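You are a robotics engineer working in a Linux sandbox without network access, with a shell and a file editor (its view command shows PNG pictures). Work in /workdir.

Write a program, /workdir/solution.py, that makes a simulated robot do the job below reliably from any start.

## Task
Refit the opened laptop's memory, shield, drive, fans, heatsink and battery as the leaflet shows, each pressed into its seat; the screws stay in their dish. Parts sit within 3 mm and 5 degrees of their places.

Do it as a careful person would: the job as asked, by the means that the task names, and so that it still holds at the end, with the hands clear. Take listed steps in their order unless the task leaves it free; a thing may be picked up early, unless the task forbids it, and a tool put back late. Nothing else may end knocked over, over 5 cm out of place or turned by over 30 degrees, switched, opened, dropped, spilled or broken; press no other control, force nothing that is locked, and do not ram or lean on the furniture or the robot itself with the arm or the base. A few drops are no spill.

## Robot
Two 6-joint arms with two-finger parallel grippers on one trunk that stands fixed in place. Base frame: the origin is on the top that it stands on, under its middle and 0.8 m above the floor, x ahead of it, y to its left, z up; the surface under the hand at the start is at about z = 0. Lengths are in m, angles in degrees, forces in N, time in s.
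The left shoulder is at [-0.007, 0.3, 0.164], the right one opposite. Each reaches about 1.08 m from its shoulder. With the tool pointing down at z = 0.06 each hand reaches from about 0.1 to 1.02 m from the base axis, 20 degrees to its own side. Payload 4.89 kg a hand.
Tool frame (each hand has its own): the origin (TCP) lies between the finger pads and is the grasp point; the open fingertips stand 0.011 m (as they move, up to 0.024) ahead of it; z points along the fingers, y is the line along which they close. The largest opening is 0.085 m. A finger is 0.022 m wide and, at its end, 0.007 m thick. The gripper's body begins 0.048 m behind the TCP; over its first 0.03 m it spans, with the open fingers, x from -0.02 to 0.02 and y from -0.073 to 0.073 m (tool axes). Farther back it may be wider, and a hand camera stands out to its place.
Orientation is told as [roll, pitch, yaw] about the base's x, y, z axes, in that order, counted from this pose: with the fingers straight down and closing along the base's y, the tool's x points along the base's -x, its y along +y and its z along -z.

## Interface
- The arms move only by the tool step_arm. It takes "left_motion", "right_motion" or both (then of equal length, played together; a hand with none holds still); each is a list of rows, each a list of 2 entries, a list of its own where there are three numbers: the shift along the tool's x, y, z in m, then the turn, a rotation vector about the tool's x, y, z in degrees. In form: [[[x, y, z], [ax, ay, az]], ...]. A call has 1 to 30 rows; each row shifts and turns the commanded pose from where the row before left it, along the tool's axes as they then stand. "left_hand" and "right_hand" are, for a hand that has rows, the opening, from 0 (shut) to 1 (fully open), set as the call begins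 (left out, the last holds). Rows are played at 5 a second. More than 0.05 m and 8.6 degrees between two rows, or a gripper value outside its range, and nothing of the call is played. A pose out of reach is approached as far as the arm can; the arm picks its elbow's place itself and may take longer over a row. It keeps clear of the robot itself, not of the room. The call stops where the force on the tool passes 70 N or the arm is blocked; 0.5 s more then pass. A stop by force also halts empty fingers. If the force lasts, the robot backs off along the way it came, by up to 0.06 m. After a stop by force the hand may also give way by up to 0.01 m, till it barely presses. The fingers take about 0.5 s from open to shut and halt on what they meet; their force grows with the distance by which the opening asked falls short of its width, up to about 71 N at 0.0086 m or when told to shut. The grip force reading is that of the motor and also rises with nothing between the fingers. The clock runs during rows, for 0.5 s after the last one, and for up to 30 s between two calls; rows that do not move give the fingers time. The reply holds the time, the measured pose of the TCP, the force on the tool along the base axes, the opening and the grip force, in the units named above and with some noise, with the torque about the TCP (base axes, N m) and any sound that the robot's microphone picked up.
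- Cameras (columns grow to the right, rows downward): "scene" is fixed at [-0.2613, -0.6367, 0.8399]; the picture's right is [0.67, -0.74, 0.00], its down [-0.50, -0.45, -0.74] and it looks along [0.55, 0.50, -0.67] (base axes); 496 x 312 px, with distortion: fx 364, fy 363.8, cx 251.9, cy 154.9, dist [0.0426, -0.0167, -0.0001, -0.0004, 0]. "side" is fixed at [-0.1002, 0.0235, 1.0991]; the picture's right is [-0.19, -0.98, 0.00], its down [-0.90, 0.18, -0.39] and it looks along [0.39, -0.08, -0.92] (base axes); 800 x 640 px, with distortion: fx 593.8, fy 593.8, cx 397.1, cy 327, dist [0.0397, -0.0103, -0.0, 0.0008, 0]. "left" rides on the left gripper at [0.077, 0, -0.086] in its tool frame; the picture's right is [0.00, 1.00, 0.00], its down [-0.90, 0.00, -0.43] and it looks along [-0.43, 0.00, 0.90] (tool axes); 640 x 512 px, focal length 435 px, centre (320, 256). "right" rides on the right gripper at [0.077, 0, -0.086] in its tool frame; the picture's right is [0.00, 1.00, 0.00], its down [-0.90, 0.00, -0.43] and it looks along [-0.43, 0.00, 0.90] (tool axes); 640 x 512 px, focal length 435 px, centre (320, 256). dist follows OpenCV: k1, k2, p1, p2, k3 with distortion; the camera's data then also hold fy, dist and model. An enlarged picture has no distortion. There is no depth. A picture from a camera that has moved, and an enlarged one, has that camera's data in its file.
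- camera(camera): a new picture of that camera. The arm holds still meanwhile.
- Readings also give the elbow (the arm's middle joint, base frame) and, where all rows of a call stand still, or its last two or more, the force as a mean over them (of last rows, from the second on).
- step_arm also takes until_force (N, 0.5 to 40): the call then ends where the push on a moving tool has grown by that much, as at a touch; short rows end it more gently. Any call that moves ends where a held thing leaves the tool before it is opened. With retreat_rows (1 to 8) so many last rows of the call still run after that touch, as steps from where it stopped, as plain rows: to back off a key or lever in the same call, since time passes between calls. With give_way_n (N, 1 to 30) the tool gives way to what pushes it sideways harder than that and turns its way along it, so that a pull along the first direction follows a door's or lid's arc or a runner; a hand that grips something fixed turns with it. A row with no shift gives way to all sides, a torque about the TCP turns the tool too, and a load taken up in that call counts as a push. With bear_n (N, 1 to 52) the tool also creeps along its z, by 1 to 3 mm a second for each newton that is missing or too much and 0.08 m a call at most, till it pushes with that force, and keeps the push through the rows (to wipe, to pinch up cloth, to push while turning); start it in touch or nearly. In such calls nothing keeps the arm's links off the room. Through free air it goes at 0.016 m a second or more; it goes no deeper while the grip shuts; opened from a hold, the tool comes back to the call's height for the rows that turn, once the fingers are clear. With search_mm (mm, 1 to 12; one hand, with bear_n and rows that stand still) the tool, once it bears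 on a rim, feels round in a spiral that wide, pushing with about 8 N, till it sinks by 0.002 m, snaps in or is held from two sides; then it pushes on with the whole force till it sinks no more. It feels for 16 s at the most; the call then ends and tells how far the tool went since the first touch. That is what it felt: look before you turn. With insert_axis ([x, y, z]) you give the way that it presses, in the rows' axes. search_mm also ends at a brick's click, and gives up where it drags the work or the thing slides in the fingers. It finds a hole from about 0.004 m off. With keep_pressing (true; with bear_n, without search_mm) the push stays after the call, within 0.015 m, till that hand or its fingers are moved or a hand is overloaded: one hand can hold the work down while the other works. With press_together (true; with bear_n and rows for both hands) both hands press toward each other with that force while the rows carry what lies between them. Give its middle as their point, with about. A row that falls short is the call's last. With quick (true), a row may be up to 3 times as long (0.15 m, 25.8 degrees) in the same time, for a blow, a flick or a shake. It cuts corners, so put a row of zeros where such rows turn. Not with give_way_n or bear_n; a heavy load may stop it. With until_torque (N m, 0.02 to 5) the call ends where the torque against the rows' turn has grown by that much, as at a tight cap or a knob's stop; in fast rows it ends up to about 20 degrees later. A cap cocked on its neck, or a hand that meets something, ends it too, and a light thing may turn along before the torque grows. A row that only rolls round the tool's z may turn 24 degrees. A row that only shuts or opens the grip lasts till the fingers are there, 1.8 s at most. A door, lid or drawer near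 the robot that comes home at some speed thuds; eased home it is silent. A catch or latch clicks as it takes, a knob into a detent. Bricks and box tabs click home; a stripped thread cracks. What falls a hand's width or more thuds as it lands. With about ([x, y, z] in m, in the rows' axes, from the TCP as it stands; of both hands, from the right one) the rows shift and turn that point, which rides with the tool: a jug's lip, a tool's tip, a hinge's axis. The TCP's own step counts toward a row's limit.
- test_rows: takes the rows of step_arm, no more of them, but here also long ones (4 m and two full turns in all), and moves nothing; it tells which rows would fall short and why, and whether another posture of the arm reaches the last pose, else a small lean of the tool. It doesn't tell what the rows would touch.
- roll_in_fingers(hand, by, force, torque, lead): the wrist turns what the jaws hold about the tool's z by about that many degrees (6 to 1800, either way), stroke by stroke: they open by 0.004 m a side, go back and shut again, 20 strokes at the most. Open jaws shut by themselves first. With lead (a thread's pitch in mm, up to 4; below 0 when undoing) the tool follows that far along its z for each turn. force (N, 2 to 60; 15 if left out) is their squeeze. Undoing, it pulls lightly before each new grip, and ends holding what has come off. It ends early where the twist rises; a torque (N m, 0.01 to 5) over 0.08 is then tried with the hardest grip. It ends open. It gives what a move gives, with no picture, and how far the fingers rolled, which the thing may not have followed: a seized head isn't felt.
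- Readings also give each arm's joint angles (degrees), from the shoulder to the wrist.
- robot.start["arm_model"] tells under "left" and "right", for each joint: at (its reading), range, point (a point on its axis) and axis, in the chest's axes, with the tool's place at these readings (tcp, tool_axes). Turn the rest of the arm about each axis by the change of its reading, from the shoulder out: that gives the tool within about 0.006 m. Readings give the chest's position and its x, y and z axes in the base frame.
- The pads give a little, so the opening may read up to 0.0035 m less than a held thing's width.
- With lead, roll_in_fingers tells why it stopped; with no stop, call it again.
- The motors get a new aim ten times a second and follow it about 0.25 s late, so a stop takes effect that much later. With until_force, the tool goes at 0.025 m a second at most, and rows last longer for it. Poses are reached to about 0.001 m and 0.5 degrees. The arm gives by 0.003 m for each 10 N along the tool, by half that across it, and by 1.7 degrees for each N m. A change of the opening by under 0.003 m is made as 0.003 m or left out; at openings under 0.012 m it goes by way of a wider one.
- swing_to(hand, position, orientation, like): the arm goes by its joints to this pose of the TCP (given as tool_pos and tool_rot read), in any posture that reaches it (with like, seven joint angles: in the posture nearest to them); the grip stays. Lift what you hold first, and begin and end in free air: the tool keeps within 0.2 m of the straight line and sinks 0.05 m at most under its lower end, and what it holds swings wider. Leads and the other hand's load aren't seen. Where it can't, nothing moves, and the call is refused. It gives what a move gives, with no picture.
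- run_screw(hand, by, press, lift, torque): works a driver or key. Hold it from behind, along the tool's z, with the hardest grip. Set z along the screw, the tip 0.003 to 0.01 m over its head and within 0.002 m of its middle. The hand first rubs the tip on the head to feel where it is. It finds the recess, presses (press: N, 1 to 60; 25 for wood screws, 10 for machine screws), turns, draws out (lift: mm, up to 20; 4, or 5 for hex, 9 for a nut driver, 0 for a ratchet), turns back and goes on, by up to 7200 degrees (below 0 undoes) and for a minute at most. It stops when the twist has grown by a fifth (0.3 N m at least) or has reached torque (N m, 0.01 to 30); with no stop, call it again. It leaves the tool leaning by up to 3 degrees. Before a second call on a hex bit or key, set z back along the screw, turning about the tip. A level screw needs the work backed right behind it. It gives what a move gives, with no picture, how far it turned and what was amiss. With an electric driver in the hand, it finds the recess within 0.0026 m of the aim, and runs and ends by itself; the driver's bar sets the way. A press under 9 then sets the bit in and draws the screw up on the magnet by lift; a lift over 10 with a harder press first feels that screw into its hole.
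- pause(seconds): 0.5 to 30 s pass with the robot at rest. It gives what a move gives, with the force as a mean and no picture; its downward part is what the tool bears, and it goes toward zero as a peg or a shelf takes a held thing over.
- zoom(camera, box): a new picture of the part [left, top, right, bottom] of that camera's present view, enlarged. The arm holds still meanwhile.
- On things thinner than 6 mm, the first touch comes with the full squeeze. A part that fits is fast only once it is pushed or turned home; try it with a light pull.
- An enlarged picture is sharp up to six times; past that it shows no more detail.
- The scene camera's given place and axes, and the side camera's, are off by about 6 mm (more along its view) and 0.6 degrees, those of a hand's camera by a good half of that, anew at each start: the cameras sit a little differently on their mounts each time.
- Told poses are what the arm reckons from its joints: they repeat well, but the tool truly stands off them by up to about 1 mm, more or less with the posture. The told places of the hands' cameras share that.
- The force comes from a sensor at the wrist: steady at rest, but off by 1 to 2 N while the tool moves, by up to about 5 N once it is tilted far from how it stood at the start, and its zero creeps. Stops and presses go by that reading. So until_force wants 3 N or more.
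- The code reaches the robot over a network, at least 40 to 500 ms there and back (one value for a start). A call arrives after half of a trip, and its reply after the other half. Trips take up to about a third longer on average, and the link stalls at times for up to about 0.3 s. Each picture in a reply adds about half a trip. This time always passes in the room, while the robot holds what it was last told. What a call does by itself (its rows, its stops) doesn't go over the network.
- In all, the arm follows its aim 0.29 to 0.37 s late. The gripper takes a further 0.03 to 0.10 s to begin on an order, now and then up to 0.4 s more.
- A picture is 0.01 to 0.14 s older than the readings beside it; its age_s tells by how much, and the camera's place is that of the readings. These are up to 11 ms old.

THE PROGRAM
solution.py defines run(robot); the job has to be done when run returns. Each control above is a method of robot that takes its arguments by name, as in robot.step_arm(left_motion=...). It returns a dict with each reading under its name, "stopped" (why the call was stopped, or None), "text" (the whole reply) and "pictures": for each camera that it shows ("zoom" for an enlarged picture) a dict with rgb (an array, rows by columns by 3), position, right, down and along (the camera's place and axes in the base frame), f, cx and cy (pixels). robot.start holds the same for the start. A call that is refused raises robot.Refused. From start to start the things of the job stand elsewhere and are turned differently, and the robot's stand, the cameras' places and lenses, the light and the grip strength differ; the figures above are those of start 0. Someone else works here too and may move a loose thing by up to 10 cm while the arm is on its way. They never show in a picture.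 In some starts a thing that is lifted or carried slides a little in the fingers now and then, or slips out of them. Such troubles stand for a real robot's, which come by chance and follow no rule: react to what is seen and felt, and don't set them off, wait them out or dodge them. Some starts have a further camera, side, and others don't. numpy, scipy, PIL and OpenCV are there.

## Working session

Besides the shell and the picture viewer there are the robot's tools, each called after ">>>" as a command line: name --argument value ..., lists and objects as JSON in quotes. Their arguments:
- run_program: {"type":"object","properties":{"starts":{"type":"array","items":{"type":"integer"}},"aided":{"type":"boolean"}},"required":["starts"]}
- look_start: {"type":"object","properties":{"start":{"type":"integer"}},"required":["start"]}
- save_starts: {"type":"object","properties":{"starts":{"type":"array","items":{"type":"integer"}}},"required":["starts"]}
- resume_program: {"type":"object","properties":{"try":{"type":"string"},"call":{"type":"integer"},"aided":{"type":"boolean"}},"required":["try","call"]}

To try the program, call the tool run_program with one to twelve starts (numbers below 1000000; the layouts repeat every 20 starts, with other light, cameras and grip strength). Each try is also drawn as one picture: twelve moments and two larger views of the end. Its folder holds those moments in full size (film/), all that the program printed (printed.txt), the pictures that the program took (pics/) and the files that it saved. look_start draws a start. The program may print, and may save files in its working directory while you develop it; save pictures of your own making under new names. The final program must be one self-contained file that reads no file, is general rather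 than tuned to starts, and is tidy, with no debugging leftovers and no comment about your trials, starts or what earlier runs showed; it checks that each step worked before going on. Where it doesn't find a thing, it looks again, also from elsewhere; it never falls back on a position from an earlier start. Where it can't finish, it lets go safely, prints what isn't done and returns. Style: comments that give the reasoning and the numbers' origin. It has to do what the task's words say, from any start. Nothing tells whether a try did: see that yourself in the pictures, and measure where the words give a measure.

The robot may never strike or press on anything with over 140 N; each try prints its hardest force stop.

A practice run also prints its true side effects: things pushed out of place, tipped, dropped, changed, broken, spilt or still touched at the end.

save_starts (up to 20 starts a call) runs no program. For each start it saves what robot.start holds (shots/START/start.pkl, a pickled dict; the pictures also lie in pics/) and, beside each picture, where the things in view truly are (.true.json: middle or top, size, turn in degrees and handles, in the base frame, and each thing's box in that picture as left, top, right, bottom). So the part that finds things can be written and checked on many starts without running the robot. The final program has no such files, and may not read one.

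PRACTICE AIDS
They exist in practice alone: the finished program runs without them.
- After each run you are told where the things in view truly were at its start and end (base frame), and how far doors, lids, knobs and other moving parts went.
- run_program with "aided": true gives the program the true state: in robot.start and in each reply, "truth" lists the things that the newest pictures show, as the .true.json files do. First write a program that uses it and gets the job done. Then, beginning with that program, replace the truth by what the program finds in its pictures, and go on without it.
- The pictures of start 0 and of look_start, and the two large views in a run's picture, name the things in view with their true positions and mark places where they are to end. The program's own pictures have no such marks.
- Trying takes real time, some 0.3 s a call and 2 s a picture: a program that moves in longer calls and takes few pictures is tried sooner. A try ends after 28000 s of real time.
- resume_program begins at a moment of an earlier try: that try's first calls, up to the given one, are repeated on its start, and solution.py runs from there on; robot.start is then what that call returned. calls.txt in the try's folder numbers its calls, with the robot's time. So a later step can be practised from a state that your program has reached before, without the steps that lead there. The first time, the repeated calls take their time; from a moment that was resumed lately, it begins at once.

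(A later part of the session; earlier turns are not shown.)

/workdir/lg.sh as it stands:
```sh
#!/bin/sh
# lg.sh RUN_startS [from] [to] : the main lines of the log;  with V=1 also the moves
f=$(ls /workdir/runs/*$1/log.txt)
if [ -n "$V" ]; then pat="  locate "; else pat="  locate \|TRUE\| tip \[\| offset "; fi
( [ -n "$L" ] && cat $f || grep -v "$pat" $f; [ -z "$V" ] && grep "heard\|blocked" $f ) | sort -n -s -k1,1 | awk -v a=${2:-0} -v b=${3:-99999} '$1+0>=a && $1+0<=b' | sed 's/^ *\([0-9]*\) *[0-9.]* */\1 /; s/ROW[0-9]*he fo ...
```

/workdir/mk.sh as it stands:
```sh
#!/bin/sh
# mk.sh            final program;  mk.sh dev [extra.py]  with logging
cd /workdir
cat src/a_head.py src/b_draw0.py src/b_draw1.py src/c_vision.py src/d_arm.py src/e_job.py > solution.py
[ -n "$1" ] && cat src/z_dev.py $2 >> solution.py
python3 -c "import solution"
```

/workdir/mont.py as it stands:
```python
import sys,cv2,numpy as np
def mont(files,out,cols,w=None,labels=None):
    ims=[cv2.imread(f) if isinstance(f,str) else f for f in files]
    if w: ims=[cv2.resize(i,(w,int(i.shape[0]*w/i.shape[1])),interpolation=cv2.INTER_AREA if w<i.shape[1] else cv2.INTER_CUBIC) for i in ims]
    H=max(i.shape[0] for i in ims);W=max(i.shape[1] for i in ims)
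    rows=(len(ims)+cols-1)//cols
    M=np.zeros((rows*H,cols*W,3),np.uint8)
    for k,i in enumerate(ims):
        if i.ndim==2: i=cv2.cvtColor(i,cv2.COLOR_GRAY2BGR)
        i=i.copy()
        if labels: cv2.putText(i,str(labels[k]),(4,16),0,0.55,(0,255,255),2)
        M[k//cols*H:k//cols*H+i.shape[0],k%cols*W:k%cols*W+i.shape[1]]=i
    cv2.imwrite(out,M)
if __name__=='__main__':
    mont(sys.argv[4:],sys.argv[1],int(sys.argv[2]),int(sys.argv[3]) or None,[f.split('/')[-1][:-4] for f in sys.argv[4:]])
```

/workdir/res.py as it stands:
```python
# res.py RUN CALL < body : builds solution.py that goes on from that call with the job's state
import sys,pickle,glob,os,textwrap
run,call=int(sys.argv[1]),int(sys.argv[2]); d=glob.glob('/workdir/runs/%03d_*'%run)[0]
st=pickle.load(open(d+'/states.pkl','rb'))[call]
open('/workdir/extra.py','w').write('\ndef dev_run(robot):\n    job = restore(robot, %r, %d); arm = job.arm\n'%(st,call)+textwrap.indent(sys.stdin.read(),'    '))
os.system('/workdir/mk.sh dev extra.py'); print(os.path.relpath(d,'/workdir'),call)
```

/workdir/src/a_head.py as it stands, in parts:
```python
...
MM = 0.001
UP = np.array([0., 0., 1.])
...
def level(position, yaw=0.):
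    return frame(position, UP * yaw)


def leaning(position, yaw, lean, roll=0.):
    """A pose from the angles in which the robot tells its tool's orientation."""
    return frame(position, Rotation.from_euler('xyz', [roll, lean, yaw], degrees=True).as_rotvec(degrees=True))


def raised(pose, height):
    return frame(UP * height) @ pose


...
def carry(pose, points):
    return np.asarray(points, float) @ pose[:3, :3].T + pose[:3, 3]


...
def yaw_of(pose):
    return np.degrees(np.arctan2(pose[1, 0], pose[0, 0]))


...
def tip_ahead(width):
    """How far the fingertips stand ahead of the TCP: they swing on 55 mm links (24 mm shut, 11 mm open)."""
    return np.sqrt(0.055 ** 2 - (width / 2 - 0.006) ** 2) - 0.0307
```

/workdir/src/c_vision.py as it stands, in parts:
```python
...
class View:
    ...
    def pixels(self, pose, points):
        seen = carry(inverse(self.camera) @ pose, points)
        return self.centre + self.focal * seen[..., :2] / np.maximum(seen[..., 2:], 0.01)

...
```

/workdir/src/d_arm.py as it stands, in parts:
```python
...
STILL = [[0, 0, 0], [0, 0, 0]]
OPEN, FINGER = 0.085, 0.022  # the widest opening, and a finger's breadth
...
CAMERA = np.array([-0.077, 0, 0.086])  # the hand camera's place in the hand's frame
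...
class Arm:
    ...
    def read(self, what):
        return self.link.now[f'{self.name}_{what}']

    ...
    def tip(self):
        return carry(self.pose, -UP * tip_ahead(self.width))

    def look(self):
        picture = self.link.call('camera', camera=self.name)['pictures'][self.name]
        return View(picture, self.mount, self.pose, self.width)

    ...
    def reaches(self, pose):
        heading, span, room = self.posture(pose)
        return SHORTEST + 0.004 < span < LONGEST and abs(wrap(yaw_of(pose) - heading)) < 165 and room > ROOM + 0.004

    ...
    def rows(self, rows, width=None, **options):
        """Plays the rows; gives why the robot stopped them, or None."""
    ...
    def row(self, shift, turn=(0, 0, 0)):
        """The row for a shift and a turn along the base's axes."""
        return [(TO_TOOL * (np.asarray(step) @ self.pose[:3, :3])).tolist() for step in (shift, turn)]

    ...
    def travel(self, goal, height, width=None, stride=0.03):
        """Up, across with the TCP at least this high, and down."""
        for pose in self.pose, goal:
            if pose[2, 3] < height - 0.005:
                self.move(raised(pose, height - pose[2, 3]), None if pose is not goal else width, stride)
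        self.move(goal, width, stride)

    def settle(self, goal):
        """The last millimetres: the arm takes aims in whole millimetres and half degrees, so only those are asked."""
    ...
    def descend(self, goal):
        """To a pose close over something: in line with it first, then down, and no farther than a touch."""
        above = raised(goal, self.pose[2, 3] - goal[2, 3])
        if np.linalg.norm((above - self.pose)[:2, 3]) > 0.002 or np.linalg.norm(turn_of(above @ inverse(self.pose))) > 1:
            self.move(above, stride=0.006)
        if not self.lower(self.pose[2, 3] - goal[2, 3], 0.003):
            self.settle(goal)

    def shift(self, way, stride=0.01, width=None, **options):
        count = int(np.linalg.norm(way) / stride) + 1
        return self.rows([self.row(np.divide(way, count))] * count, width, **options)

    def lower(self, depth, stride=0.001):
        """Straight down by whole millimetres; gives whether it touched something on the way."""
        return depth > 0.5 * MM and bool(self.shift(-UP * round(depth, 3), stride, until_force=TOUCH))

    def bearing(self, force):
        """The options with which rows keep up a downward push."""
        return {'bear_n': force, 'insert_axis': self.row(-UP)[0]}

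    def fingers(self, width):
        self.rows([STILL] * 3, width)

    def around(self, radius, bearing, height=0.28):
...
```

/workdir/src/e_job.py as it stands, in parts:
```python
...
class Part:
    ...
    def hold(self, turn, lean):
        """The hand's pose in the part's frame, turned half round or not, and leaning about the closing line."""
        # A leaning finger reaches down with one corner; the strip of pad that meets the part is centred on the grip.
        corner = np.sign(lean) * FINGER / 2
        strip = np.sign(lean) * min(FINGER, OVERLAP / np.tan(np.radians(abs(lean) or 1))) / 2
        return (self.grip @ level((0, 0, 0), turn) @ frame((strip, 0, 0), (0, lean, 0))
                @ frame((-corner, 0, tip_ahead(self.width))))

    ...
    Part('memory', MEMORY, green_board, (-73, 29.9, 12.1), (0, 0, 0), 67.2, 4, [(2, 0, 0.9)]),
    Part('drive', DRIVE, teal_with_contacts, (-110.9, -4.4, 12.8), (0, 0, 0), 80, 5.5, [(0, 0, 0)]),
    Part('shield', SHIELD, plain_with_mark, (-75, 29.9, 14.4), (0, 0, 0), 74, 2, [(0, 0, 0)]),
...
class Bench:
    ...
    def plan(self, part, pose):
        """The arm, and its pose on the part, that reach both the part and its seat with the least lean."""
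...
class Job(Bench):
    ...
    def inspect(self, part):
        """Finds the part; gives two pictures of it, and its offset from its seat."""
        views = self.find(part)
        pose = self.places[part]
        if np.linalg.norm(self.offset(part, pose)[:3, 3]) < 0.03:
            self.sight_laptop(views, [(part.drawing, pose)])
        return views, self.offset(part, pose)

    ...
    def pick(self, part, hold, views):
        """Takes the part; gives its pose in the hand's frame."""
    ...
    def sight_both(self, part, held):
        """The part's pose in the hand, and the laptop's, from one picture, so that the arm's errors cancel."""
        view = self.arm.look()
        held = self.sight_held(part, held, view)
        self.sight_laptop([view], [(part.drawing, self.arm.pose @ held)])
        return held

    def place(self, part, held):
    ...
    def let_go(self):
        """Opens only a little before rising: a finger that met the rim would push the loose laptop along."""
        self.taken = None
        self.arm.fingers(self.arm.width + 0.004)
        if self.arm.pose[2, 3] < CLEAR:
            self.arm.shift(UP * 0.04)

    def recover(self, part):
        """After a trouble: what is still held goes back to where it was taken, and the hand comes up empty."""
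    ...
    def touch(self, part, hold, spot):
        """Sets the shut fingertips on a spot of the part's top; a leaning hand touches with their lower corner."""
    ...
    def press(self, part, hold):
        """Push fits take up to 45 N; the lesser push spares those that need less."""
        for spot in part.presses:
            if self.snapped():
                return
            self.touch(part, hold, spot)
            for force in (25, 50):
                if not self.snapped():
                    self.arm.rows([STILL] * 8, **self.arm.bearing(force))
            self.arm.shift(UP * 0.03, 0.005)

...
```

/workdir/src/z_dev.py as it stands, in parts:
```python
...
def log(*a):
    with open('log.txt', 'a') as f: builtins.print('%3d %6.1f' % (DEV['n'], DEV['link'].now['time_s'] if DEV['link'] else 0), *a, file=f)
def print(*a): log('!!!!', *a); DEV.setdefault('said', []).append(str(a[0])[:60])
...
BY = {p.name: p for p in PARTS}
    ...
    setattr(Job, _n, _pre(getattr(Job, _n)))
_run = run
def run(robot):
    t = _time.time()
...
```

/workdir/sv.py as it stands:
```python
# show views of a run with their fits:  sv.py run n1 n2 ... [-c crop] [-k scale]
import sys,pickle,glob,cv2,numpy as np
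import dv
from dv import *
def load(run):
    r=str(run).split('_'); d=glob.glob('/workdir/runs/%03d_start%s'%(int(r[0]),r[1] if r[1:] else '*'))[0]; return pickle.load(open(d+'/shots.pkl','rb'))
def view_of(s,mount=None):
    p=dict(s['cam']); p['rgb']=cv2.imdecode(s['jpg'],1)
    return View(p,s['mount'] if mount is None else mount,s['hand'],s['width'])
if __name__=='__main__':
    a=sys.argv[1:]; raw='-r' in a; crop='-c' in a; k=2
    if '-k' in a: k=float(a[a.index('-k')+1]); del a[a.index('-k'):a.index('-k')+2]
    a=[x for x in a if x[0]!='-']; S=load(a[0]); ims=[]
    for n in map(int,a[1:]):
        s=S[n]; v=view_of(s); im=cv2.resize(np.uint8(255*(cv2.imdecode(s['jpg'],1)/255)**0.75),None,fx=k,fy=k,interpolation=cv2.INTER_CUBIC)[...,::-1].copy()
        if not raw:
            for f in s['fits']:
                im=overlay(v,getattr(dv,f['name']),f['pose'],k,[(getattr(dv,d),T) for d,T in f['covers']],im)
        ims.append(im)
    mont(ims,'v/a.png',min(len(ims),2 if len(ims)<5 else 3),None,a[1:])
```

View /workdir/v/a.png

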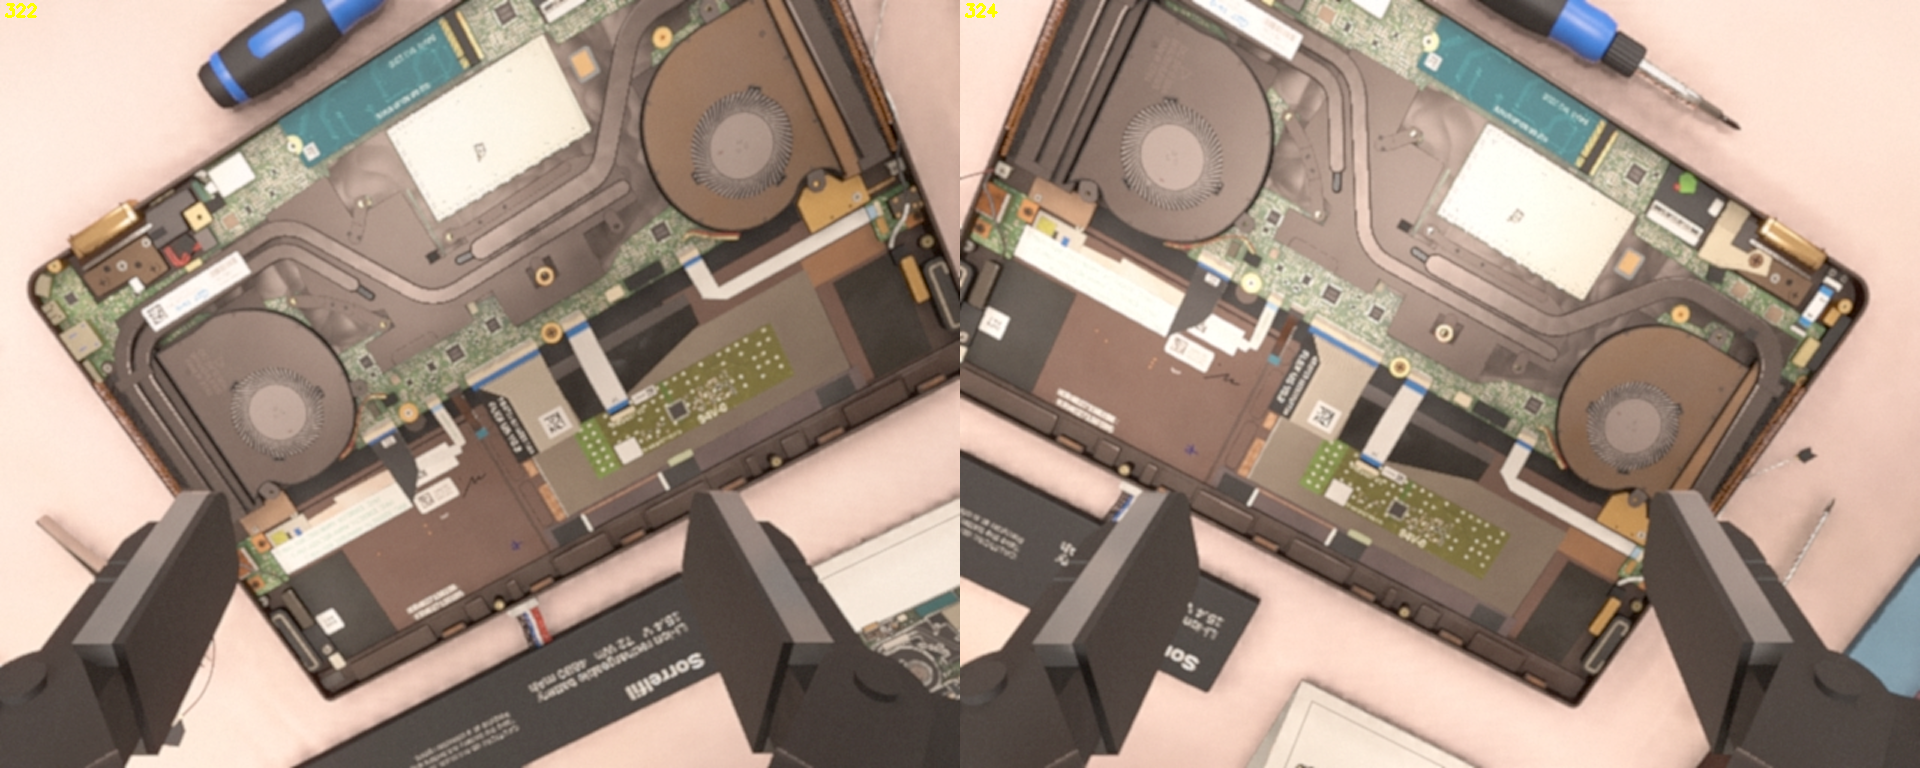

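```bash
cd /workdir && grep "TRUE heat" runs/035_start12/log.txt | cut -c1-100; V=1 ./lg.sh 035_start12 294 373 | grep -v TRUE | cut -c1-140; python3 - <<'EOF'
from sv import *
S=load('35_12')
for n in (283,324,373,490,560):
    for t in S[n]['truth']:
        if any(k in t['name'] for k in ('cooling','heatsink','shield')): print(n,t['name'][:8],t['centre'],t.get('yaw'),t.get('tilt'),t.get('foot_top_z'))
print([t for t in S[324]['truth'] if t['name']=='heatsink'])
EOF
```

```text
285  527.5    TRUE heatsink [0.387, 0.543, 0.016] -89.0 1 [0.01, 0.022]
311  577.9    TRUE heatsink [0.312, 0.05, 0.014] -90.0 1 [0.009, 0.018]
324  606.0    TRUE heatsink [0.312, 0.049, 0.013] -90.0 0 [0.009, 0.017]
361  665.0    TRUE heatsink [0.312, 0.049, 0.014] -90.0 0 [0.009, 0.018]
373  692.0    TRUE heatsink [0.312, 0.049, 0.013] -90.0 0 [0.009, 0.017]
409  750.4    TRUE heatsink [0.313, 0.048, 0.018] -90.0 2 [0.007, 0.029]
422  779.3    TRUE heatsink [0.313, 0.048, 0.015] -90.0 1 [0.009, 0.021]
444  821.8    TRUE heatsink [0.309, 0.048, 0.014] -91.0 3 [0.007, 0.021]
474  873.2    TRUE heatsink [0.312, 0.048, 0.014] -90.0 0 [0.009, 0.018]
490  905.4    TRUE heatsink [0.312, 0.048, 0.013] -90.0 0 [0.009, 0.017]
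521  958.2    TRUE heatsink [0.313, 0.048, 0.014] -90.0 0 [0.009, 0.018]
533  985.7    TRUE heatsink [0.313, 0.048, 0.013] -90.0 0 [0.009, 0.017]
560 1033.3    TRUE heatsink [0.312, 0.047, 0.013] -90.0 0 [0.009, 0.018]
294 >> place heatsink
297 offset heatsink (1.59 -0.03 38.09 | -0.11 -0.05 0.15) held (88.88 -45.49 -20.76 | -1.40 -0.11 -90.57)
298 left dn tip [268.62 -38.91 20.84] [0.9, -0.7, 90.6] F [-1.3, 0.8, -0.2] w 0.0157 41.7 
301 offset heatsink (0.02 -0.42 10.23 | -0.44 -0.03 0.05) held (88.74 -45.77 -20.77 | -1.67 0.16 -90.61)
302 left dn tip [267.6 -39.82 12.54] [0.7, -0.9, 90.6] F [-1.3, 0.4, 0.6] w 0.0157 41.6 
303 offset heatsink (-0.01 -0.49 3.06 | -0.37 -0.21 0.13) held (88.73 -45.80 -20.80 | -1.85 0.33 -90.50)
304 left dn tip [267.62 -39.75 12.24] [0.9, -0.6, 90.6] F [-0.5, -0.4, 0.4] w 0.016 41.7 ['touch']
305 left {'left_hand': 0.235} tip [267.62 -39.69 12.35] [0.9, -0.5, 90.6] F [-1.0, -0.1, -0.1] w 0.02 0.0 
311 INSPECT heatsink left (-0.04 -0.62 2.04 | 0.73 -0.30 0.02)
311 >> press heatsink
314 left dn tip [325.66 49.18 20.43] [0.1, -0.2, 90.7] F [-0.9, 0.0, 0.3] w 0.0 50.0 
316 left dn tip [323.86 49.28 16.93] [0.1, -0.2, 90.7] F [0.2, 0.0, 1.5] w 0.0 49.8 ['touch']
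317 left {'bear_n': 25} tip [324.06 49.32 15.93] [0.1, -0.3, 90.7] F [-5.7, 4.1, 25.7] w 0.0 51.6 
318 left {'bear_n': 50} tip [324.1 49.37 15.73] [0.0, -0.4, 90.7] F [-10.9, 8.3, 49.9] w 0.0 52.4 
324 INSPECT heatsink left (-0.06 -0.95 1.89 | 0.55 0.00 -0.01)
324 >> pick heatsink
332 left dn tip [268.4 -40.44 13.74] [0.0, 0.1, 90.5] F [-1.4, 0.8, 1.2] w 0.0243 0.1 ['touch']
333 left {'left_hand': 0.118} tip [267.46 -40.44 13.94] [0.1, 0.1, 90.6] F [-2.4, -2.6, 1.1] w 0.016 37.0 
336 >> place heatsink
339 offset heatsink (0.09 -0.38 38.98 | -0.15 0.42 0.04) held (88.91 -45.82 -21.67 | 0.39 0.24 -90.70)
340 left dn tip [267.34 -39.73 20.14] [-0.1, 0.3, 90.6] F [-0.5, -0.2, -0.3] w 0.016 36.9 
345 offset heatsink (0.19 -0.39 9.28 | 0.36 0.61 -0.41) held (89.03 -45.64 -21.57 | 0.61 0.50 -90.50)
348 offset heatsink (-0.55 -0.15 10.05 | 0.34 0.28 0.09) held (89.17 -45.74 -21.60 | 0.81 0.44 -90.59)
349 left dn tip [267.41 -39.8 14.24] [-0.5, 0.0, 90.6] F [-1.0, -0.1, 1.4] w 0.016 36.4 
353 offset heatsink (-0.25 -0.26 2.99 | 0.07 0.25 -0.03) held (88.86 -45.73 -21.50 | 1.20 0.66 -90.66)
354 left dn tip [267.52 -39.82 14.14] [-1.0, 0.3, 90.5] F [-0.7, 0.3, 1.5] w 0.0157 36.0 ['touch']
355 left {'left_hand': 0.232} tip [267.42 -39.82 14.13] [-1.0, 0.3, 90.5] F [-0.5, 0.3, 0.4] w 0.0195 0.0 
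361 INSPECT heatsink left (-0.02 -0.72 1.96 | 0.74 -0.17 -0.17)
361 >> press heatsink
364 left dn tip [325.1 48.92 20.33] [0.0, 0.2, 90.3] F [-0.7, 0.2, -0.2] w 0.0 39.6 
365 left dn tip [324.3 48.92 16.73] [0.0, 0.2, 90.3] F [-1.2, 0.1, 0.6] w 0.0 51.6 ['touch']
366 left {'bear_n': 25} tip [324.2 48.42 15.53] [0.0, 0.2, 90.3] F [-6.7, 1.1, 24.7] w 0.0 52.3 ['heard: pop']
367 left {'bear_n': 50} tip [324.34 48.46 15.33] [-0.1, 0.1, 90.3] F [-11.9, 5.2, 49.2] w 0.0 51.2 
373 INSPECT heatsink left (0.04 -0.93 1.94 | 0.54 -0.03 -0.15)
373 >> pick heatsink
283 memory s [0.274, 0.081, 0.012] -90.0 0 [0.01, 0.014]
283 brown co [0.321, 0.167, 0.011] -89.0 0 [0.008, 0.014]
283 black co [0.324, -0.058, 0.011] -90.0 0 [0.008, 0.014]
283 heatsink [0.387, 0.543, 0.016] -89.0 1 [0.01, 0.022]
324 memory s [0.274, 0.081, 0.012] -90.0 0 [0.01, 0.014]
324 brown co [0.321, 0.167, 0.011] -90.0 0 [0.008, 0.014]
324 black co [0.324, -0.058, 0.011] -90.0 0 [0.008, 0.014]
324 heatsink [0.312, 0.049, 0.013] -90.0 0 [0.009, 0.017]
373 memory s [0.274, 0.081, 0.012] -90.0 0 [0.01, 0.014]
373 brown co [0.321, 0.167, 0.011] -90.0 0 [0.008, 0.014]
373 black co [0.324, -0.058, 0.011] -90.0 0 [0.008, 0.014]
373 heatsink [0.312, 0.049, 0.013] -90.0 0 [0.009, 0.017]
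490 memory s [0.275, 0.079, 0.012] -90.0 0 [0.01, 0.014]
490 brown co [0.321, 0.166, 0.011] -90.0 0 [0.008, 0.014]
490 black co [0.325, -0.059, 0.011] -90.0 0 [0.008, 0.014]
490 heatsink [0.312, 0.048, 0.013] -90.0 0 [0.009, 0.017]
560 memory s [0.275, 0.079, 0.012] -90.0 0 [0.01, 0.014]
560 brown co [0.321, 0.166, 0.011] -90.0 0 [0.008, 0.014]
560 black co [0.325, -0.059, 0.011] -91.0 0 [0.008, 0.014]
560 heatsink [0.312, 0.047, 0.013] -90.0 0 [0.009, 0.018]
[{'name': 'heatsink', 'centre': [0.312, 0.049, 0.013], 'size': [0.353, 0.113, 0.007], 'yaw': -90.0, 'tilt': 0, 'foot_top_z': [0.009, 0.017]}]
```

```bash
cd /workdir && python3 - <<'EOF'
s=open('res.py').read()
s=s.replace("run,call=int(sys.argv[1]),int(sys.argv[2]); d=glob.glob('/workdir/runs/%03d_*'%run)[0]","r,call=sys.argv[1].split('_'),int(sys.argv[2]); d=glob.glob('/workdir/runs/%03d_start%s'%(int(r[0]),r[1] if r[1:] else '*'))[0]")
open('res.py','w').write(s)
s=open('src/z_dev.py').read()
s=s.replace("_run = run\n",'''def peek(job, name, point, yaw, lean, dist=0.14, k=3):
    arm = job.arm; P = carry(job.laptop, np.multiply(point, MM))
    pose = leaning((0, 0, 0), yaw, lean); pose[:3, 3] = P - carry(pose, CAMERA + dist * np.array([0.24, 0, -0.97]))
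    if not arm.reaches(pose): log('peek out of reach', name); return
    arm.travel(pose, 0.06, OPEN); v = arm.look(); u = v.pixels(np.eye(4), P)
    box = [int(u[0] - 320 / k), int(u[1] - 256 / k), int(u[0] + 320 / k), int(u[1] + 256 / k)]
    cv2.imwrite('z_%s.png' % name, job.link.call('zoom', camera=arm.name, box=box)['pictures']['zoom']['rgb'][..., ::-1])
def probe(job, point, yaw=0, forces=(8,)):
    arm = job.arm; goal = level(carry(job.laptop, np.multiply(point, MM)) + UP * tip_ahead(0), yaw_of(job.laptop) + yaw)
    arm.travel(raised(goal, 0.02), 0.06, 0); arm.descend(raised(goal, 0.006)); arm.lower(0.012); z = [arm.tip[2] * 1000]; h = len(job.link.sounds)
    for f in forces: arm.rows([STILL] * 8, **arm.bearing(f)); z.append(arm.tip[2] * 1000); z += job.link.sounds[h:]; h = len(job.link.sounds)
    arm.shift(UP * 0.02, 0.005); log('PROBE', point, ['%.2f' % x if not isinstance(x, str) else x for x in z], job.link.sounds[h:])
_run = run
''')
open('src/z_dev.py','w').write(s)
EOF
python3 res.py 35_12 324 <<'EOF'
for name,pt,yaw,lean in [('a',(-60,150,14),-90,-20),('b',(5,150,14),-90,-20),('c',(-60,150,14),0,-25),('d',(-60,-150,14),90,-20),('e',(5,-150,14),90,-20),('f',(-60,-150,14),0,-25),('g',(-30,40,13),90,-25),('h',(-50,-40,13),0,-25),('i',(-30,40,13),-90,-25)]:
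    peek(job,name,pt,yaw,lean,0.15,2.5)
for pt in [(-20,161,14),(-20,-160,14),(-82,-110,15),(-82,120,14),(-25,0,14),(-20,161,14)]:
    probe(job,pt,0 if abs(pt[1])>150 else 90,(6,15))
job.inspect(BY['heatsink'])
EOF
```

```text
runs/035_start12 324
```

>>> resume_program --try "runs/035_start12" --call 324 --aided true

```text
start 12: the program ran to its end; ended at 752 s after 78 calls; force stops 0; side effects: none; picture: runs/036_start12/film.png
truly, at the start (base frame, m): memory module middle [0.281, 0.48, 0.016], turned -89.0 degrees; memory shield middle [0.216, 0.479, 0.013], turned -89.0 degrees; teal ssd middle [0.251, 0.385, 0.016], turned 1.0 degrees; brown cooling fan middle [0.233, 0.677, 0.018], turned -89.0 degrees; black cooling fan middle [0.239, 0.586, 0.018], turned -89.0 degrees; heatsink middle [0.387, 0.543, 0.016], turned -89.0 degrees; laptop battery middle [0.524, -0.08, 0.005], turned -90.0 degrees; keyboard connector latch middle [0.365, 0.036, 0.012], turned to -0.0 degrees (shut 0.0, open 90.0); touchpad connector latch middle [0.364, 0.074, 0.012], turned to -0.0 degrees (shut 0.0, open 90.0); keyboard ribbon cable middle [0.388, 0.036, 0.009], turned to -0.0 degrees (shut 0.0, open 50.0); touchpad ribbon cable middle [0.388, 0.073, 0.009], turned to -0.0 degrees (shut 0.0, open 50.0); backlight ribbon cable middle [0.376, 0.011, 0.01], turned to -0.0 degrees (shut 0.0, open 50.0); sensor ribbon cable middle [0.377, 0.0, 0.01], turned to -0.0 degrees (shut 0.0, open 50.0); opened laptop middle [0.348, 0.05, 0.012], turned -90.0 degrees; usb board connector latch middle [0.364, -0.029, 0.012], turned to -0.0 degrees (shut 0.0, open 90.0); laptop lid middle [0.349, 0.05, 0.003], turned to -0.0 degrees (shut 0.0, open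 135.0)
truly, at the end (base frame, m): memory module middle [0.277, 0.081, 0.012], turned -89.0 degrees; memory shield middle [0.274, 0.081, 0.012], turned -90.0 degrees; teal ssd middle [0.239, 0.046, 0.012], turned -90.0 degrees; brown cooling fan middle [0.321, 0.167, 0.011], turned -90.0 degrees; black cooling fan middle [0.324, -0.058, 0.011], turned -90.0 degrees; heatsink middle [0.312, 0.049, 0.014], turned -90.0 degrees; laptop battery middle [0.524, -0.08, 0.005], turned -90.0 degrees; touchpad connector latch middle [0.364, 0.074, 0.012], turned to -0.0 degrees (shut 0.0, open 90.0); keyboard connector latch middle [0.365, 0.036, 0.012], turned to -0.0 degrees (shut 0.0, open 90.0); opened laptop middle [0.348, 0.05, 0.012], turned -90.0 degrees; touchpad ribbon cable middle [0.388, 0.073, 0.009], turned to -0.0 degrees (shut 0.0, open 50.0); keyboard ribbon cable middle [0.388, 0.036, 0.009], turned to -0.0 degrees (shut 0.0, open 50.0); audio board connector latch middle [0.364, 0.131, 0.012], turned to -0.0 degrees (shut 0.0, open 90.0); laptop lid middle [0.349, 0.05, 0.003], turned to -0.0 degrees (shut 0.0, open 135.0); backlight connector latch middle [0.365, 0.011, 0.012], turned to -0.0 degrees (shut 0.0, open 90.0); audio board ribbon cable middle [0.375, 0.133, 0.01], turned to -0.0 degrees (shut 0.0, open 50.0)
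truly, parts that move: keyboard connector latch turns from 0 (shut) to 90 (open) degrees: -0 at the start, -0 to -0 on the way, -0 at the end; touchpad connector latch turns from 0 (shut) to 90 (open) degrees: -0 at the start, -0 to -0 on the way, -0 at the end; keyboard ribbon cable turns from 0 (shut) to 50 (open) degrees: -0 at the start, -0 to -0 on the way, -0 at the end; touchpad ribbon cable turns from 0 (shut) to 50 (open) degrees: -0 at the start, -0 to -0 on the way, -0 at the end; backlight ribbon cable turns from 0 (shut) to 50 (open) degrees: -0 at the start, -0 to -0 on the way, -0 at the end; sensor ribbon cable turns from 0 (shut) to 50 (open) degrees: -0 at the start, -0 to -0 on the way, -0 at the end; usb board connector latch turns from 0 (shut) to 90 (open) degrees: -0 at the start, -0 to -0 on the way, -0 at the end; laptop lid turns from 0 (shut) to 135 (open) degrees: -0 at the start, -0 to -0 on the way, -0 at the end
real 206 s; 0 troubles; p 5 seated
```

```bash
cd /workdir; grep "PROBE\|peek\|INSPECT" runs/036_start12/log.txt; python3 - <<'EOF'
import glob,cv2
from mont import mont
F=sorted(glob.glob('runs/036_start12/z_*.png')); mont([cv2.imread(f) for f in F],'v/a.png',3,None,[f[-5] for f in F])
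EOF
```

```text
330  613.8 peek out of reach c
356  660.8 PROBE (-20, 161, 14) ['16.93', '16.63', '15.63', 'pop'] []
364  677.4 PROBE (-20, -160, 14) ['15.43', '14.23', '14.03'] []
373  696.2 PROBE (-82, -110, 15) ['15.63', '15.33', '14.43'] []
381  711.6 PROBE (-82, 120, 14) ['16.83', '16.43', '14.23'] []
389  726.9 PROBE (-25, 0, 14) ['16.43', '16.33', '15.63'] []
397  743.6 PROBE (-20, 161, 14) ['16.73', '16.63', '16.03'] []
402  751.2  INSPECT heatsink left (-0.08 -0.97 3.51 | 0.25 -0.71 -0.09)
```

View /workdir/v/a.png

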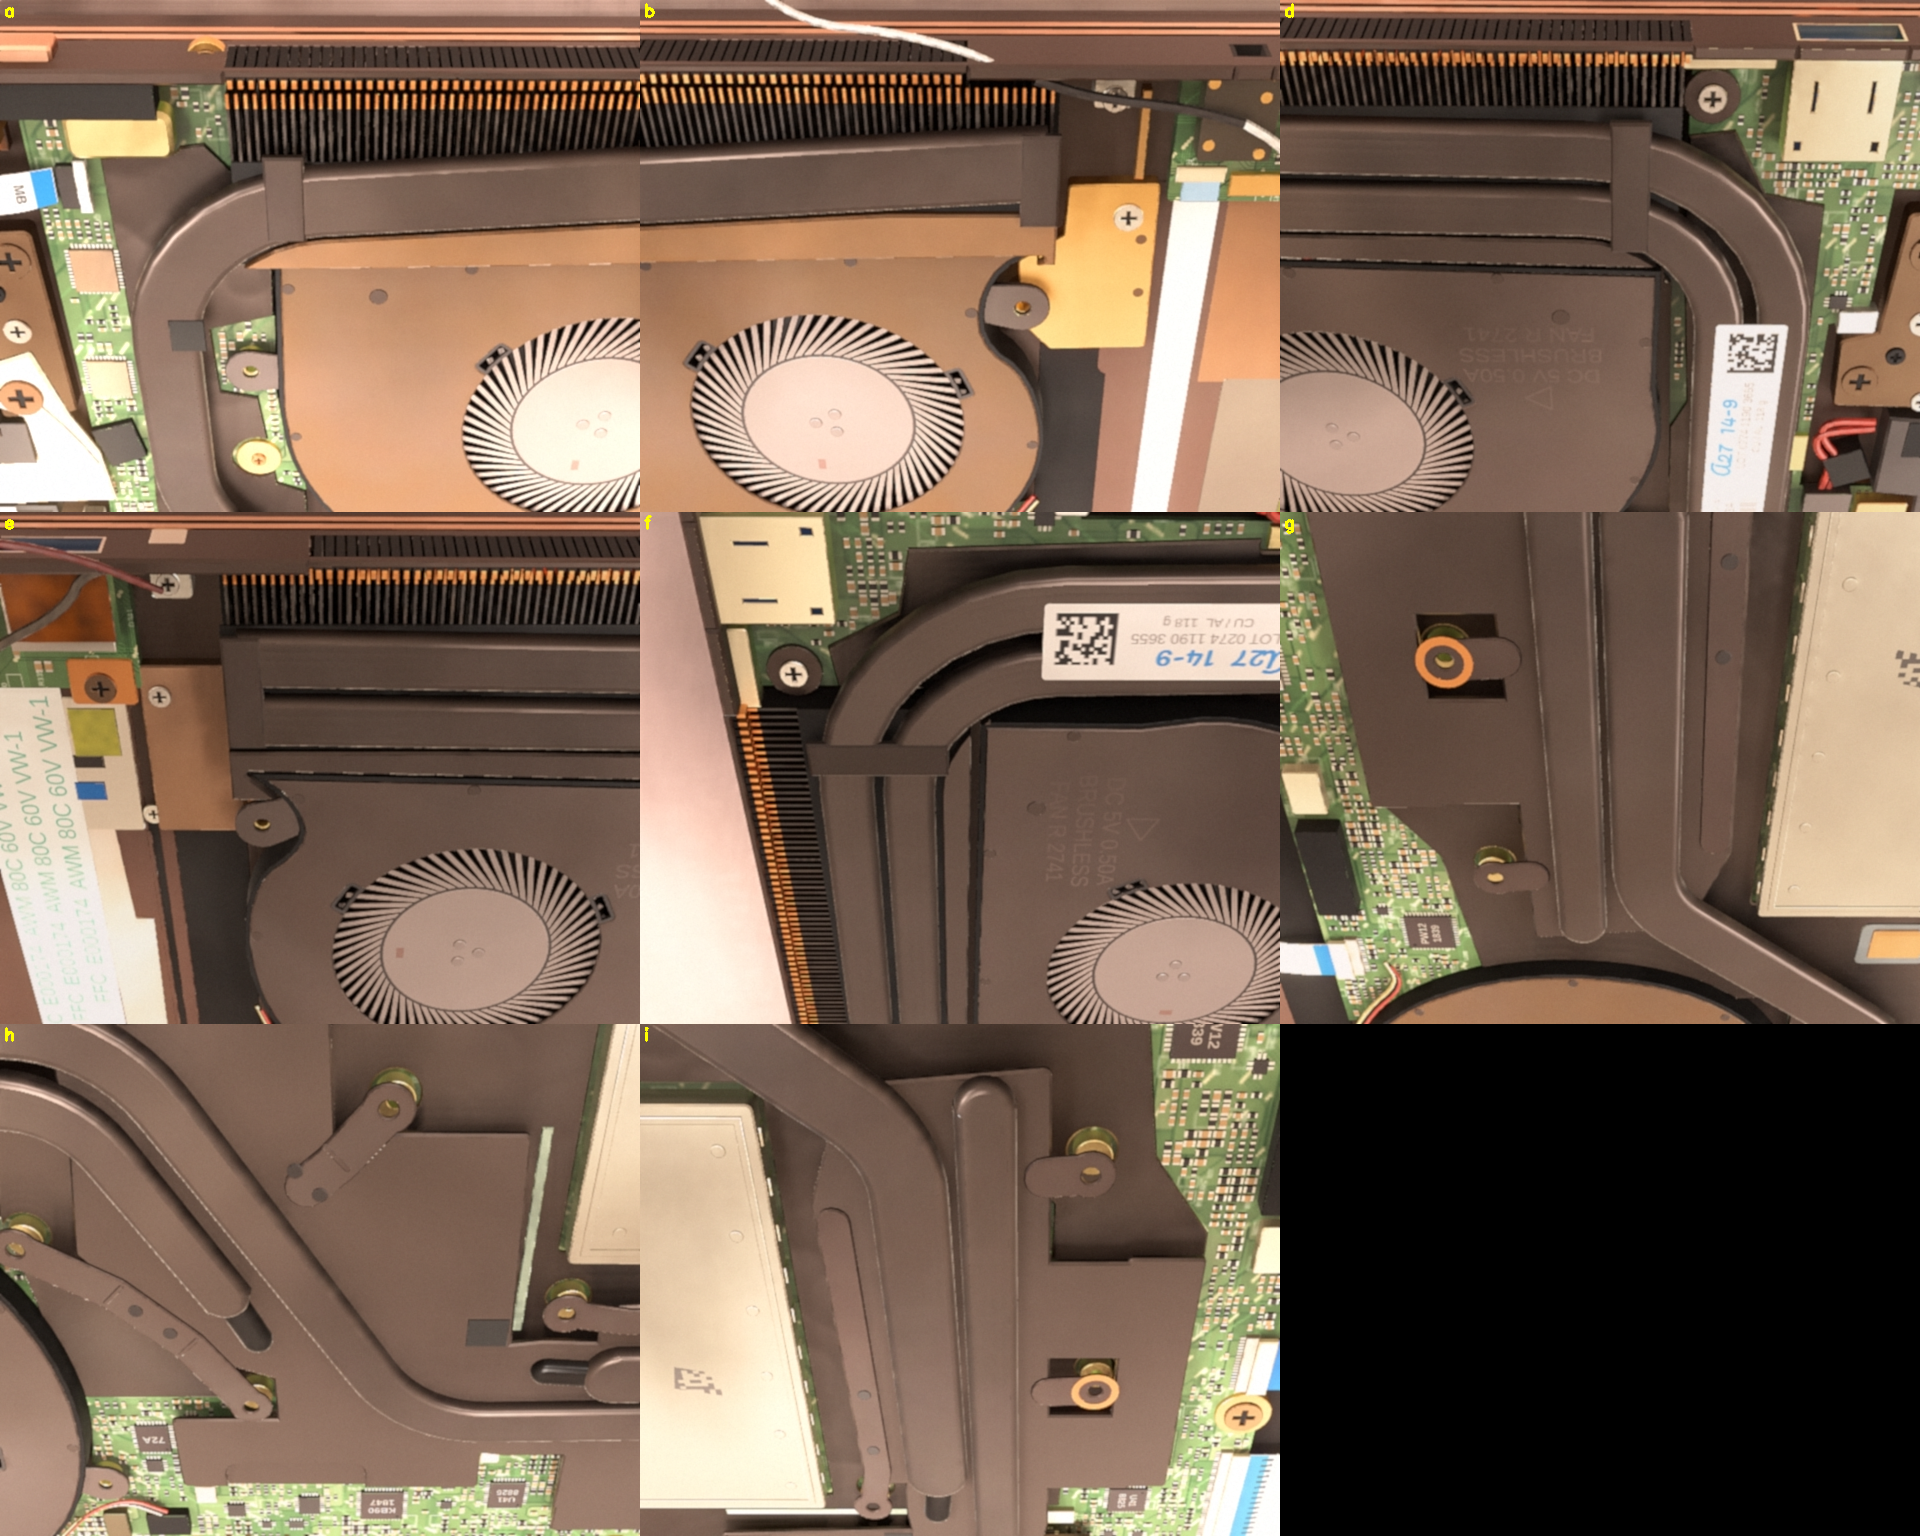

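```bash
cd /workdir && python3 res.py 35_12 324 <<'EOF'
H=BY['heatsink']
def drag(point, way, yaw=0):
    goal = level(carry(job.laptop, np.multiply(point, MM)) + UP * tip_ahead(0), yaw_of(job.laptop) + yaw)
    arm.travel(raised(goal, 0.02), 0.06, 0); arm.descend(raised(goal, 0.006)); arm.lower(0.012)
    for w in way:
        arm.rows([arm.row(np.multiply(w, MM))] + [STILL]*3, **arm.bearing(5))
    arm.shift(UP * 0.02, 0.005)
drag((-25,0,14), [(0,1,0)]*2, 90)
job.inspect(H)
for pt in [(-20,161,14),(-20,-160,14)]: probe(job,pt,0,(6,))
drag((-25,0,14), [(0,1,0)]*2, 90)
job.inspect(H)
for pt in [(-20,161,14),(-20,-160,14)]: probe(job,pt,0,(6,))
job.touch(H, H.hold(0,0), H.presses[0])
for f in (15,30,50): arm.rows([STILL]*8, give_way_n=2, **arm.bearing(f))
arm.shift(UP * 0.03, 0.005)
job.inspect(H)
EOF
```

```text
runs/035_start12 324
```

>>> resume_program --try "runs/035_start12" --call 324

```text
start 12: the program ran to its end; ended at 741 s after 65 calls; force stops 0; side effects: none; picture: runs/037_start12/film.png
truly, at the start (base frame, m): memory module middle [0.281, 0.48, 0.016], turned -89.0 degrees; memory shield middle [0.216, 0.479, 0.013], turned -89.0 degrees; teal ssd middle [0.251, 0.385, 0.016], turned 1.0 degrees; brown cooling fan middle [0.233, 0.677, 0.018], turned -89.0 degrees; black cooling fan middle [0.239, 0.586, 0.018], turned -89.0 degrees; heatsink middle [0.387, 0.543, 0.016], turned -89.0 degrees; laptop battery middle [0.524, -0.08, 0.005], turned -90.0 degrees; keyboard connector latch middle [0.365, 0.036, 0.012], turned to -0.0 degrees (shut 0.0, open 90.0); touchpad connector latch middle [0.364, 0.074, 0.012], turned to -0.0 degrees (shut 0.0, open 90.0); keyboard ribbon cable middle [0.388, 0.036, 0.009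], turned to -0.0 degrees (shut 0.0, open 50.0); touchpad ribbon cable middle [0.388, 0.073, 0.009], turned to -0.0 degrees (shut 0.0, open 50.0); backlight ribbon cable middle [0.376, 0.011, 0.01], turned to -0.0 degrees (shut 0.0, open 50.0); sensor ribbon cable middle [0.377, 0.0, 0.01], turned to -0.0 degrees (shut 0.0, open 50.0); opened laptop middle [0.348, 0.05, 0.012], turned -90.0 degrees; usb board connector latch middle [0.364, -0.029, 0.012], turned to -0.0 degrees (shut 0.0, open 90.0); laptop lid middle [0.349, 0.05, 0.003], turned to -0.0 degrees (shut 0.0, open 135.0)
truly, at the end (base frame, m): memory shield middle [0.274, 0.081, 0.012], turned -90.0 degrees; teal ssd middle [0.239, 0.046, 0.012], turned -90.0 degrees; brown cooling fan middle [0.321, 0.167, 0.011], turned -90.0 degrees; black cooling fan middle [0.324, -0.058, 0.011], turned -91.0 degrees; heatsink middle [0.312, 0.049, 0.013], turned -90.0 degrees; laptop battery middle [0.524, -0.08, 0.005], turned -90.0 degrees; touchpad connector latch middle [0.364, 0.074, 0.012], turned to -0.0 degrees (shut 0.0, open 90.0); keyboard connector latch middle [0.365, 0.036, 0.012], turned to -0.0 degrees (shut 0.0, open 90.0); touchpad ribbon cable middle [0.388, 0.073, 0.009], turned to -0.0 degrees (shut 0.0, open 50.0); opened laptop middle [0.348, 0.05, 0.012], turned -90.0 degrees; keyboard ribbon cable middle [0.388, 0.036, 0.009], turned to -0.0 degrees (shut 0.0, open 50.0); audio board connector latch middle [0.364, 0.131, 0.012], turned to -0.0 degrees (shut 0.0, open 90.0); laptop lid middle [0.349, 0.05, 0.003], turned to -0.0 degrees (shut 0.0, open 135.0); backlight connector latch middle [0.365, 0.011, 0.012], turned to -0.0 degrees (shut 0.0, open 90.0); audio board ribbon cable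 middle [0.375, 0.133, 0.01], turned to -0.0 degrees (shut 0.0, open 50.0); backlight ribbon cable middle [0.376, 0.011, 0.01], turned to -0.0 degrees (shut 0.0, open 50.0)
truly, parts that move: keyboard connector latch turns from 0 (shut) to 90 (open) degrees: -0 at the start, -0 to -0 on the way, -0 at the end; touchpad connector latch turns from 0 (shut) to 90 (open) degrees: -0 at the start, -0 to -0 on the way, -0 at the end; keyboard ribbon cable turns from 0 (shut) to 50 (open) degrees: -0 at the start, -0 to -0 on the way, -0 at the end; touchpad ribbon cable turns from 0 (shut) to 50 (open) degrees: -0 at the start, -0 to -0 on the way, -0 at the end; backlight ribbon cable turns from 0 (shut) to 50 (open) degrees: -0 at the start, -0 to -0 on the way, -0 at the end; sensor ribbon cable turns from 0 (shut) to 50 (open) degrees: -0 at the start, -0 to -0 on the way, -0 at the end; usb board connector latch turns from 0 (shut) to 90 (open) degrees: -0 at the start, -0 to -0 on the way, -0 at the end; laptop lid turns from 0 (shut) to 135 (open) degrees: -0 at the start, -0 to -0 on the way, -0 at the end
real 189 s; 0 troubles;  5 seated
```

```bash
cd /workdir && V=1 ./lg.sh 037_start12 | grep -v " dn " | cut -c1-150
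```

```text
328 left {'bear_n': 5} tip [326.04 51.6 16.23] [-0.1, 0.0, 89.8] F [-2.1, -0.8, 5.4] w 0.0 51.7 
329 left {'bear_n': 5} tip [325.64 52.6 16.23] [-0.1, 0.0, 89.8] F [-1.8, -1.2, 5.3] w 0.0 52.0 
335 INSPECT heatsink left (-0.15 -0.90 2.13 | 0.66 -0.11 0.10)
340 left {'bear_n': 6} tip [331.48 212.52 16.93] [-0.2, -0.2, -0.1] F [-1.9, 1.0, 4.1] w 0.0 51.8 
341 PROBE (-20, 161, 14) ['17.03', '16.93'] []
349 left {'bear_n': 6} tip [ 331.34 -108.52 14.43] [0.2, -0.1, -0.1] F [-1.8, 1.9, 6.3] w 0.0 51.9 
350 PROBE (-20, -160, 14) ['15.63', '14.43'] []
356 left {'bear_n': 5} tip [325.6 51.44 16.43] [0.0, -0.1, 90.0] F [-2.0, -1.6, 5.4] w 0.0 51.9 
357 left {'bear_n': 5} tip [325.64 53.04 16.63] [-0.1, -0.1, 90.0] F [-1.6, 0.6, 3.5] w 0.0 51.9 
363 INSPECT heatsink left (-0.07 -0.67 2.34 | 0.77 -0.36 -0.10)
368 left {'bear_n': 6} tip [330.6 211.72 16.93] [-0.2, 0.0, 0.0] F [-3.1, 0.5, 6.2] w 0.0 51.6 
369 PROBE (-20, 161, 14) ['17.33', '16.93'] []
374 left {'bear_n': 6} tip [ 330.96 -108.52 14.83] [0.2, 0.1, 0.1] F [-2.0, 1.3, 5.5] w 0.0 52.1 
375 PROBE (-20, -160, 14) ['15.43', '14.83'] []
381 left {'give_way_n': 2, 'bear_n': 15} tip [325.26 48.64 15.73] [0.1, -0.1, 90.7] F [-1.5, -1.3, 13.0] w 0.0 52.0 
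382 left {'give_way_n': 2, 'bear_n': 30} tip [325.22 48.64 15.43] [-0.3, -0.1, 90.7] F [-0.1, 0.7, 30.5] w 0.0 52.1 
383 left {'give_way_n': 2, 'bear_n': 50} tip [325.18 48.63 15.23] [-0.2, -0.3, 90.7] F [-1.9, 1.4, 48.7] w 0.0 51.4 
389 INSPECT heatsink left (-0.09 -0.88 1.84 | 0.45 -0.02 -0.22)
```

```bash
cd /workdir && python3 - <<'EOF'
s=open('src/d_arm.py').read()
s=s.replace('''        """The options with which rows keep up a downward push."""
        return {'bear_n': force, 'insert_axis': self.row(-UP)[0]}''','''        """The options with which rows keep up a downward push."""
        return {'bear_n': force, 'insert_axis': self.row(-UP)[0]}

    def push(self, force):
        """Under load the arm spreads outward with 0.3 of the force; giving way keeps that from dragging the work."""
        self.rows([STILL] * 8, give_way_n=2, **self.bearing(force))''')
open('src/d_arm.py','w').write(s)
s=open('src/e_job.py').read()
s=s.replace("self.arm.rows([STILL] * 8, **self.arm.bearing(force))","self.arm.push(force)").replace("80, 5.5, [(0, 0, 0)]","80, 5.5, [(3, 0, 0)]")
open('src/e_job.py','w').write(s)
EOF
python3 res.py 35_12 188 <<'EOF'
plain = Job.let_go
class Done(Exception): pass
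def stop(job): raise Done
for name in ('brown fan','black fan','heatsink'):
    part = BY[name]
    job.places[part] = job.laptop @ part.seat @ level(np.multiply({'brown fan':(-88.8,510.3,5.8),'black fan':(-85.8,643.3,6.6),'heatsink':(74.6,492.7,5)}[name], MM), 1)
    views, off = job.inspect(part); hold = job.plan(part, job.places[part])[1]
    held = job.pick(part, hold, views)
    Job.let_go = stop
    try: job.place(part, held)
    except Done: pass
    Job.let_go = plain
    held = job.sight_both(part, held); home = arm.pose
    for way in ((0,-1),(0,1),(1,0),(-1,0)):
        log('WAY', way); arm.shift(np.r_[way,0]*0.004, 0.0005, until_force=3)
        held = job.sight_both(part, held); arm.settle(home)
    if name != 'heatsink':
        arm.shift(UP*0.04); job.recover(part)
arm.lower(0.003); held = job.sight_both(part, held); job.places[part] = arm.pose @ held; job.let_go()
job.inspect(part); job.heard = len(job.link.sounds)
job.press(part, hold); job.inspect(part)
for pt in [(-20,161,14),(-20,-160,14)]: probe(job,pt,0,(6,))
EOF
```

```text
runs/035_start12 188
```

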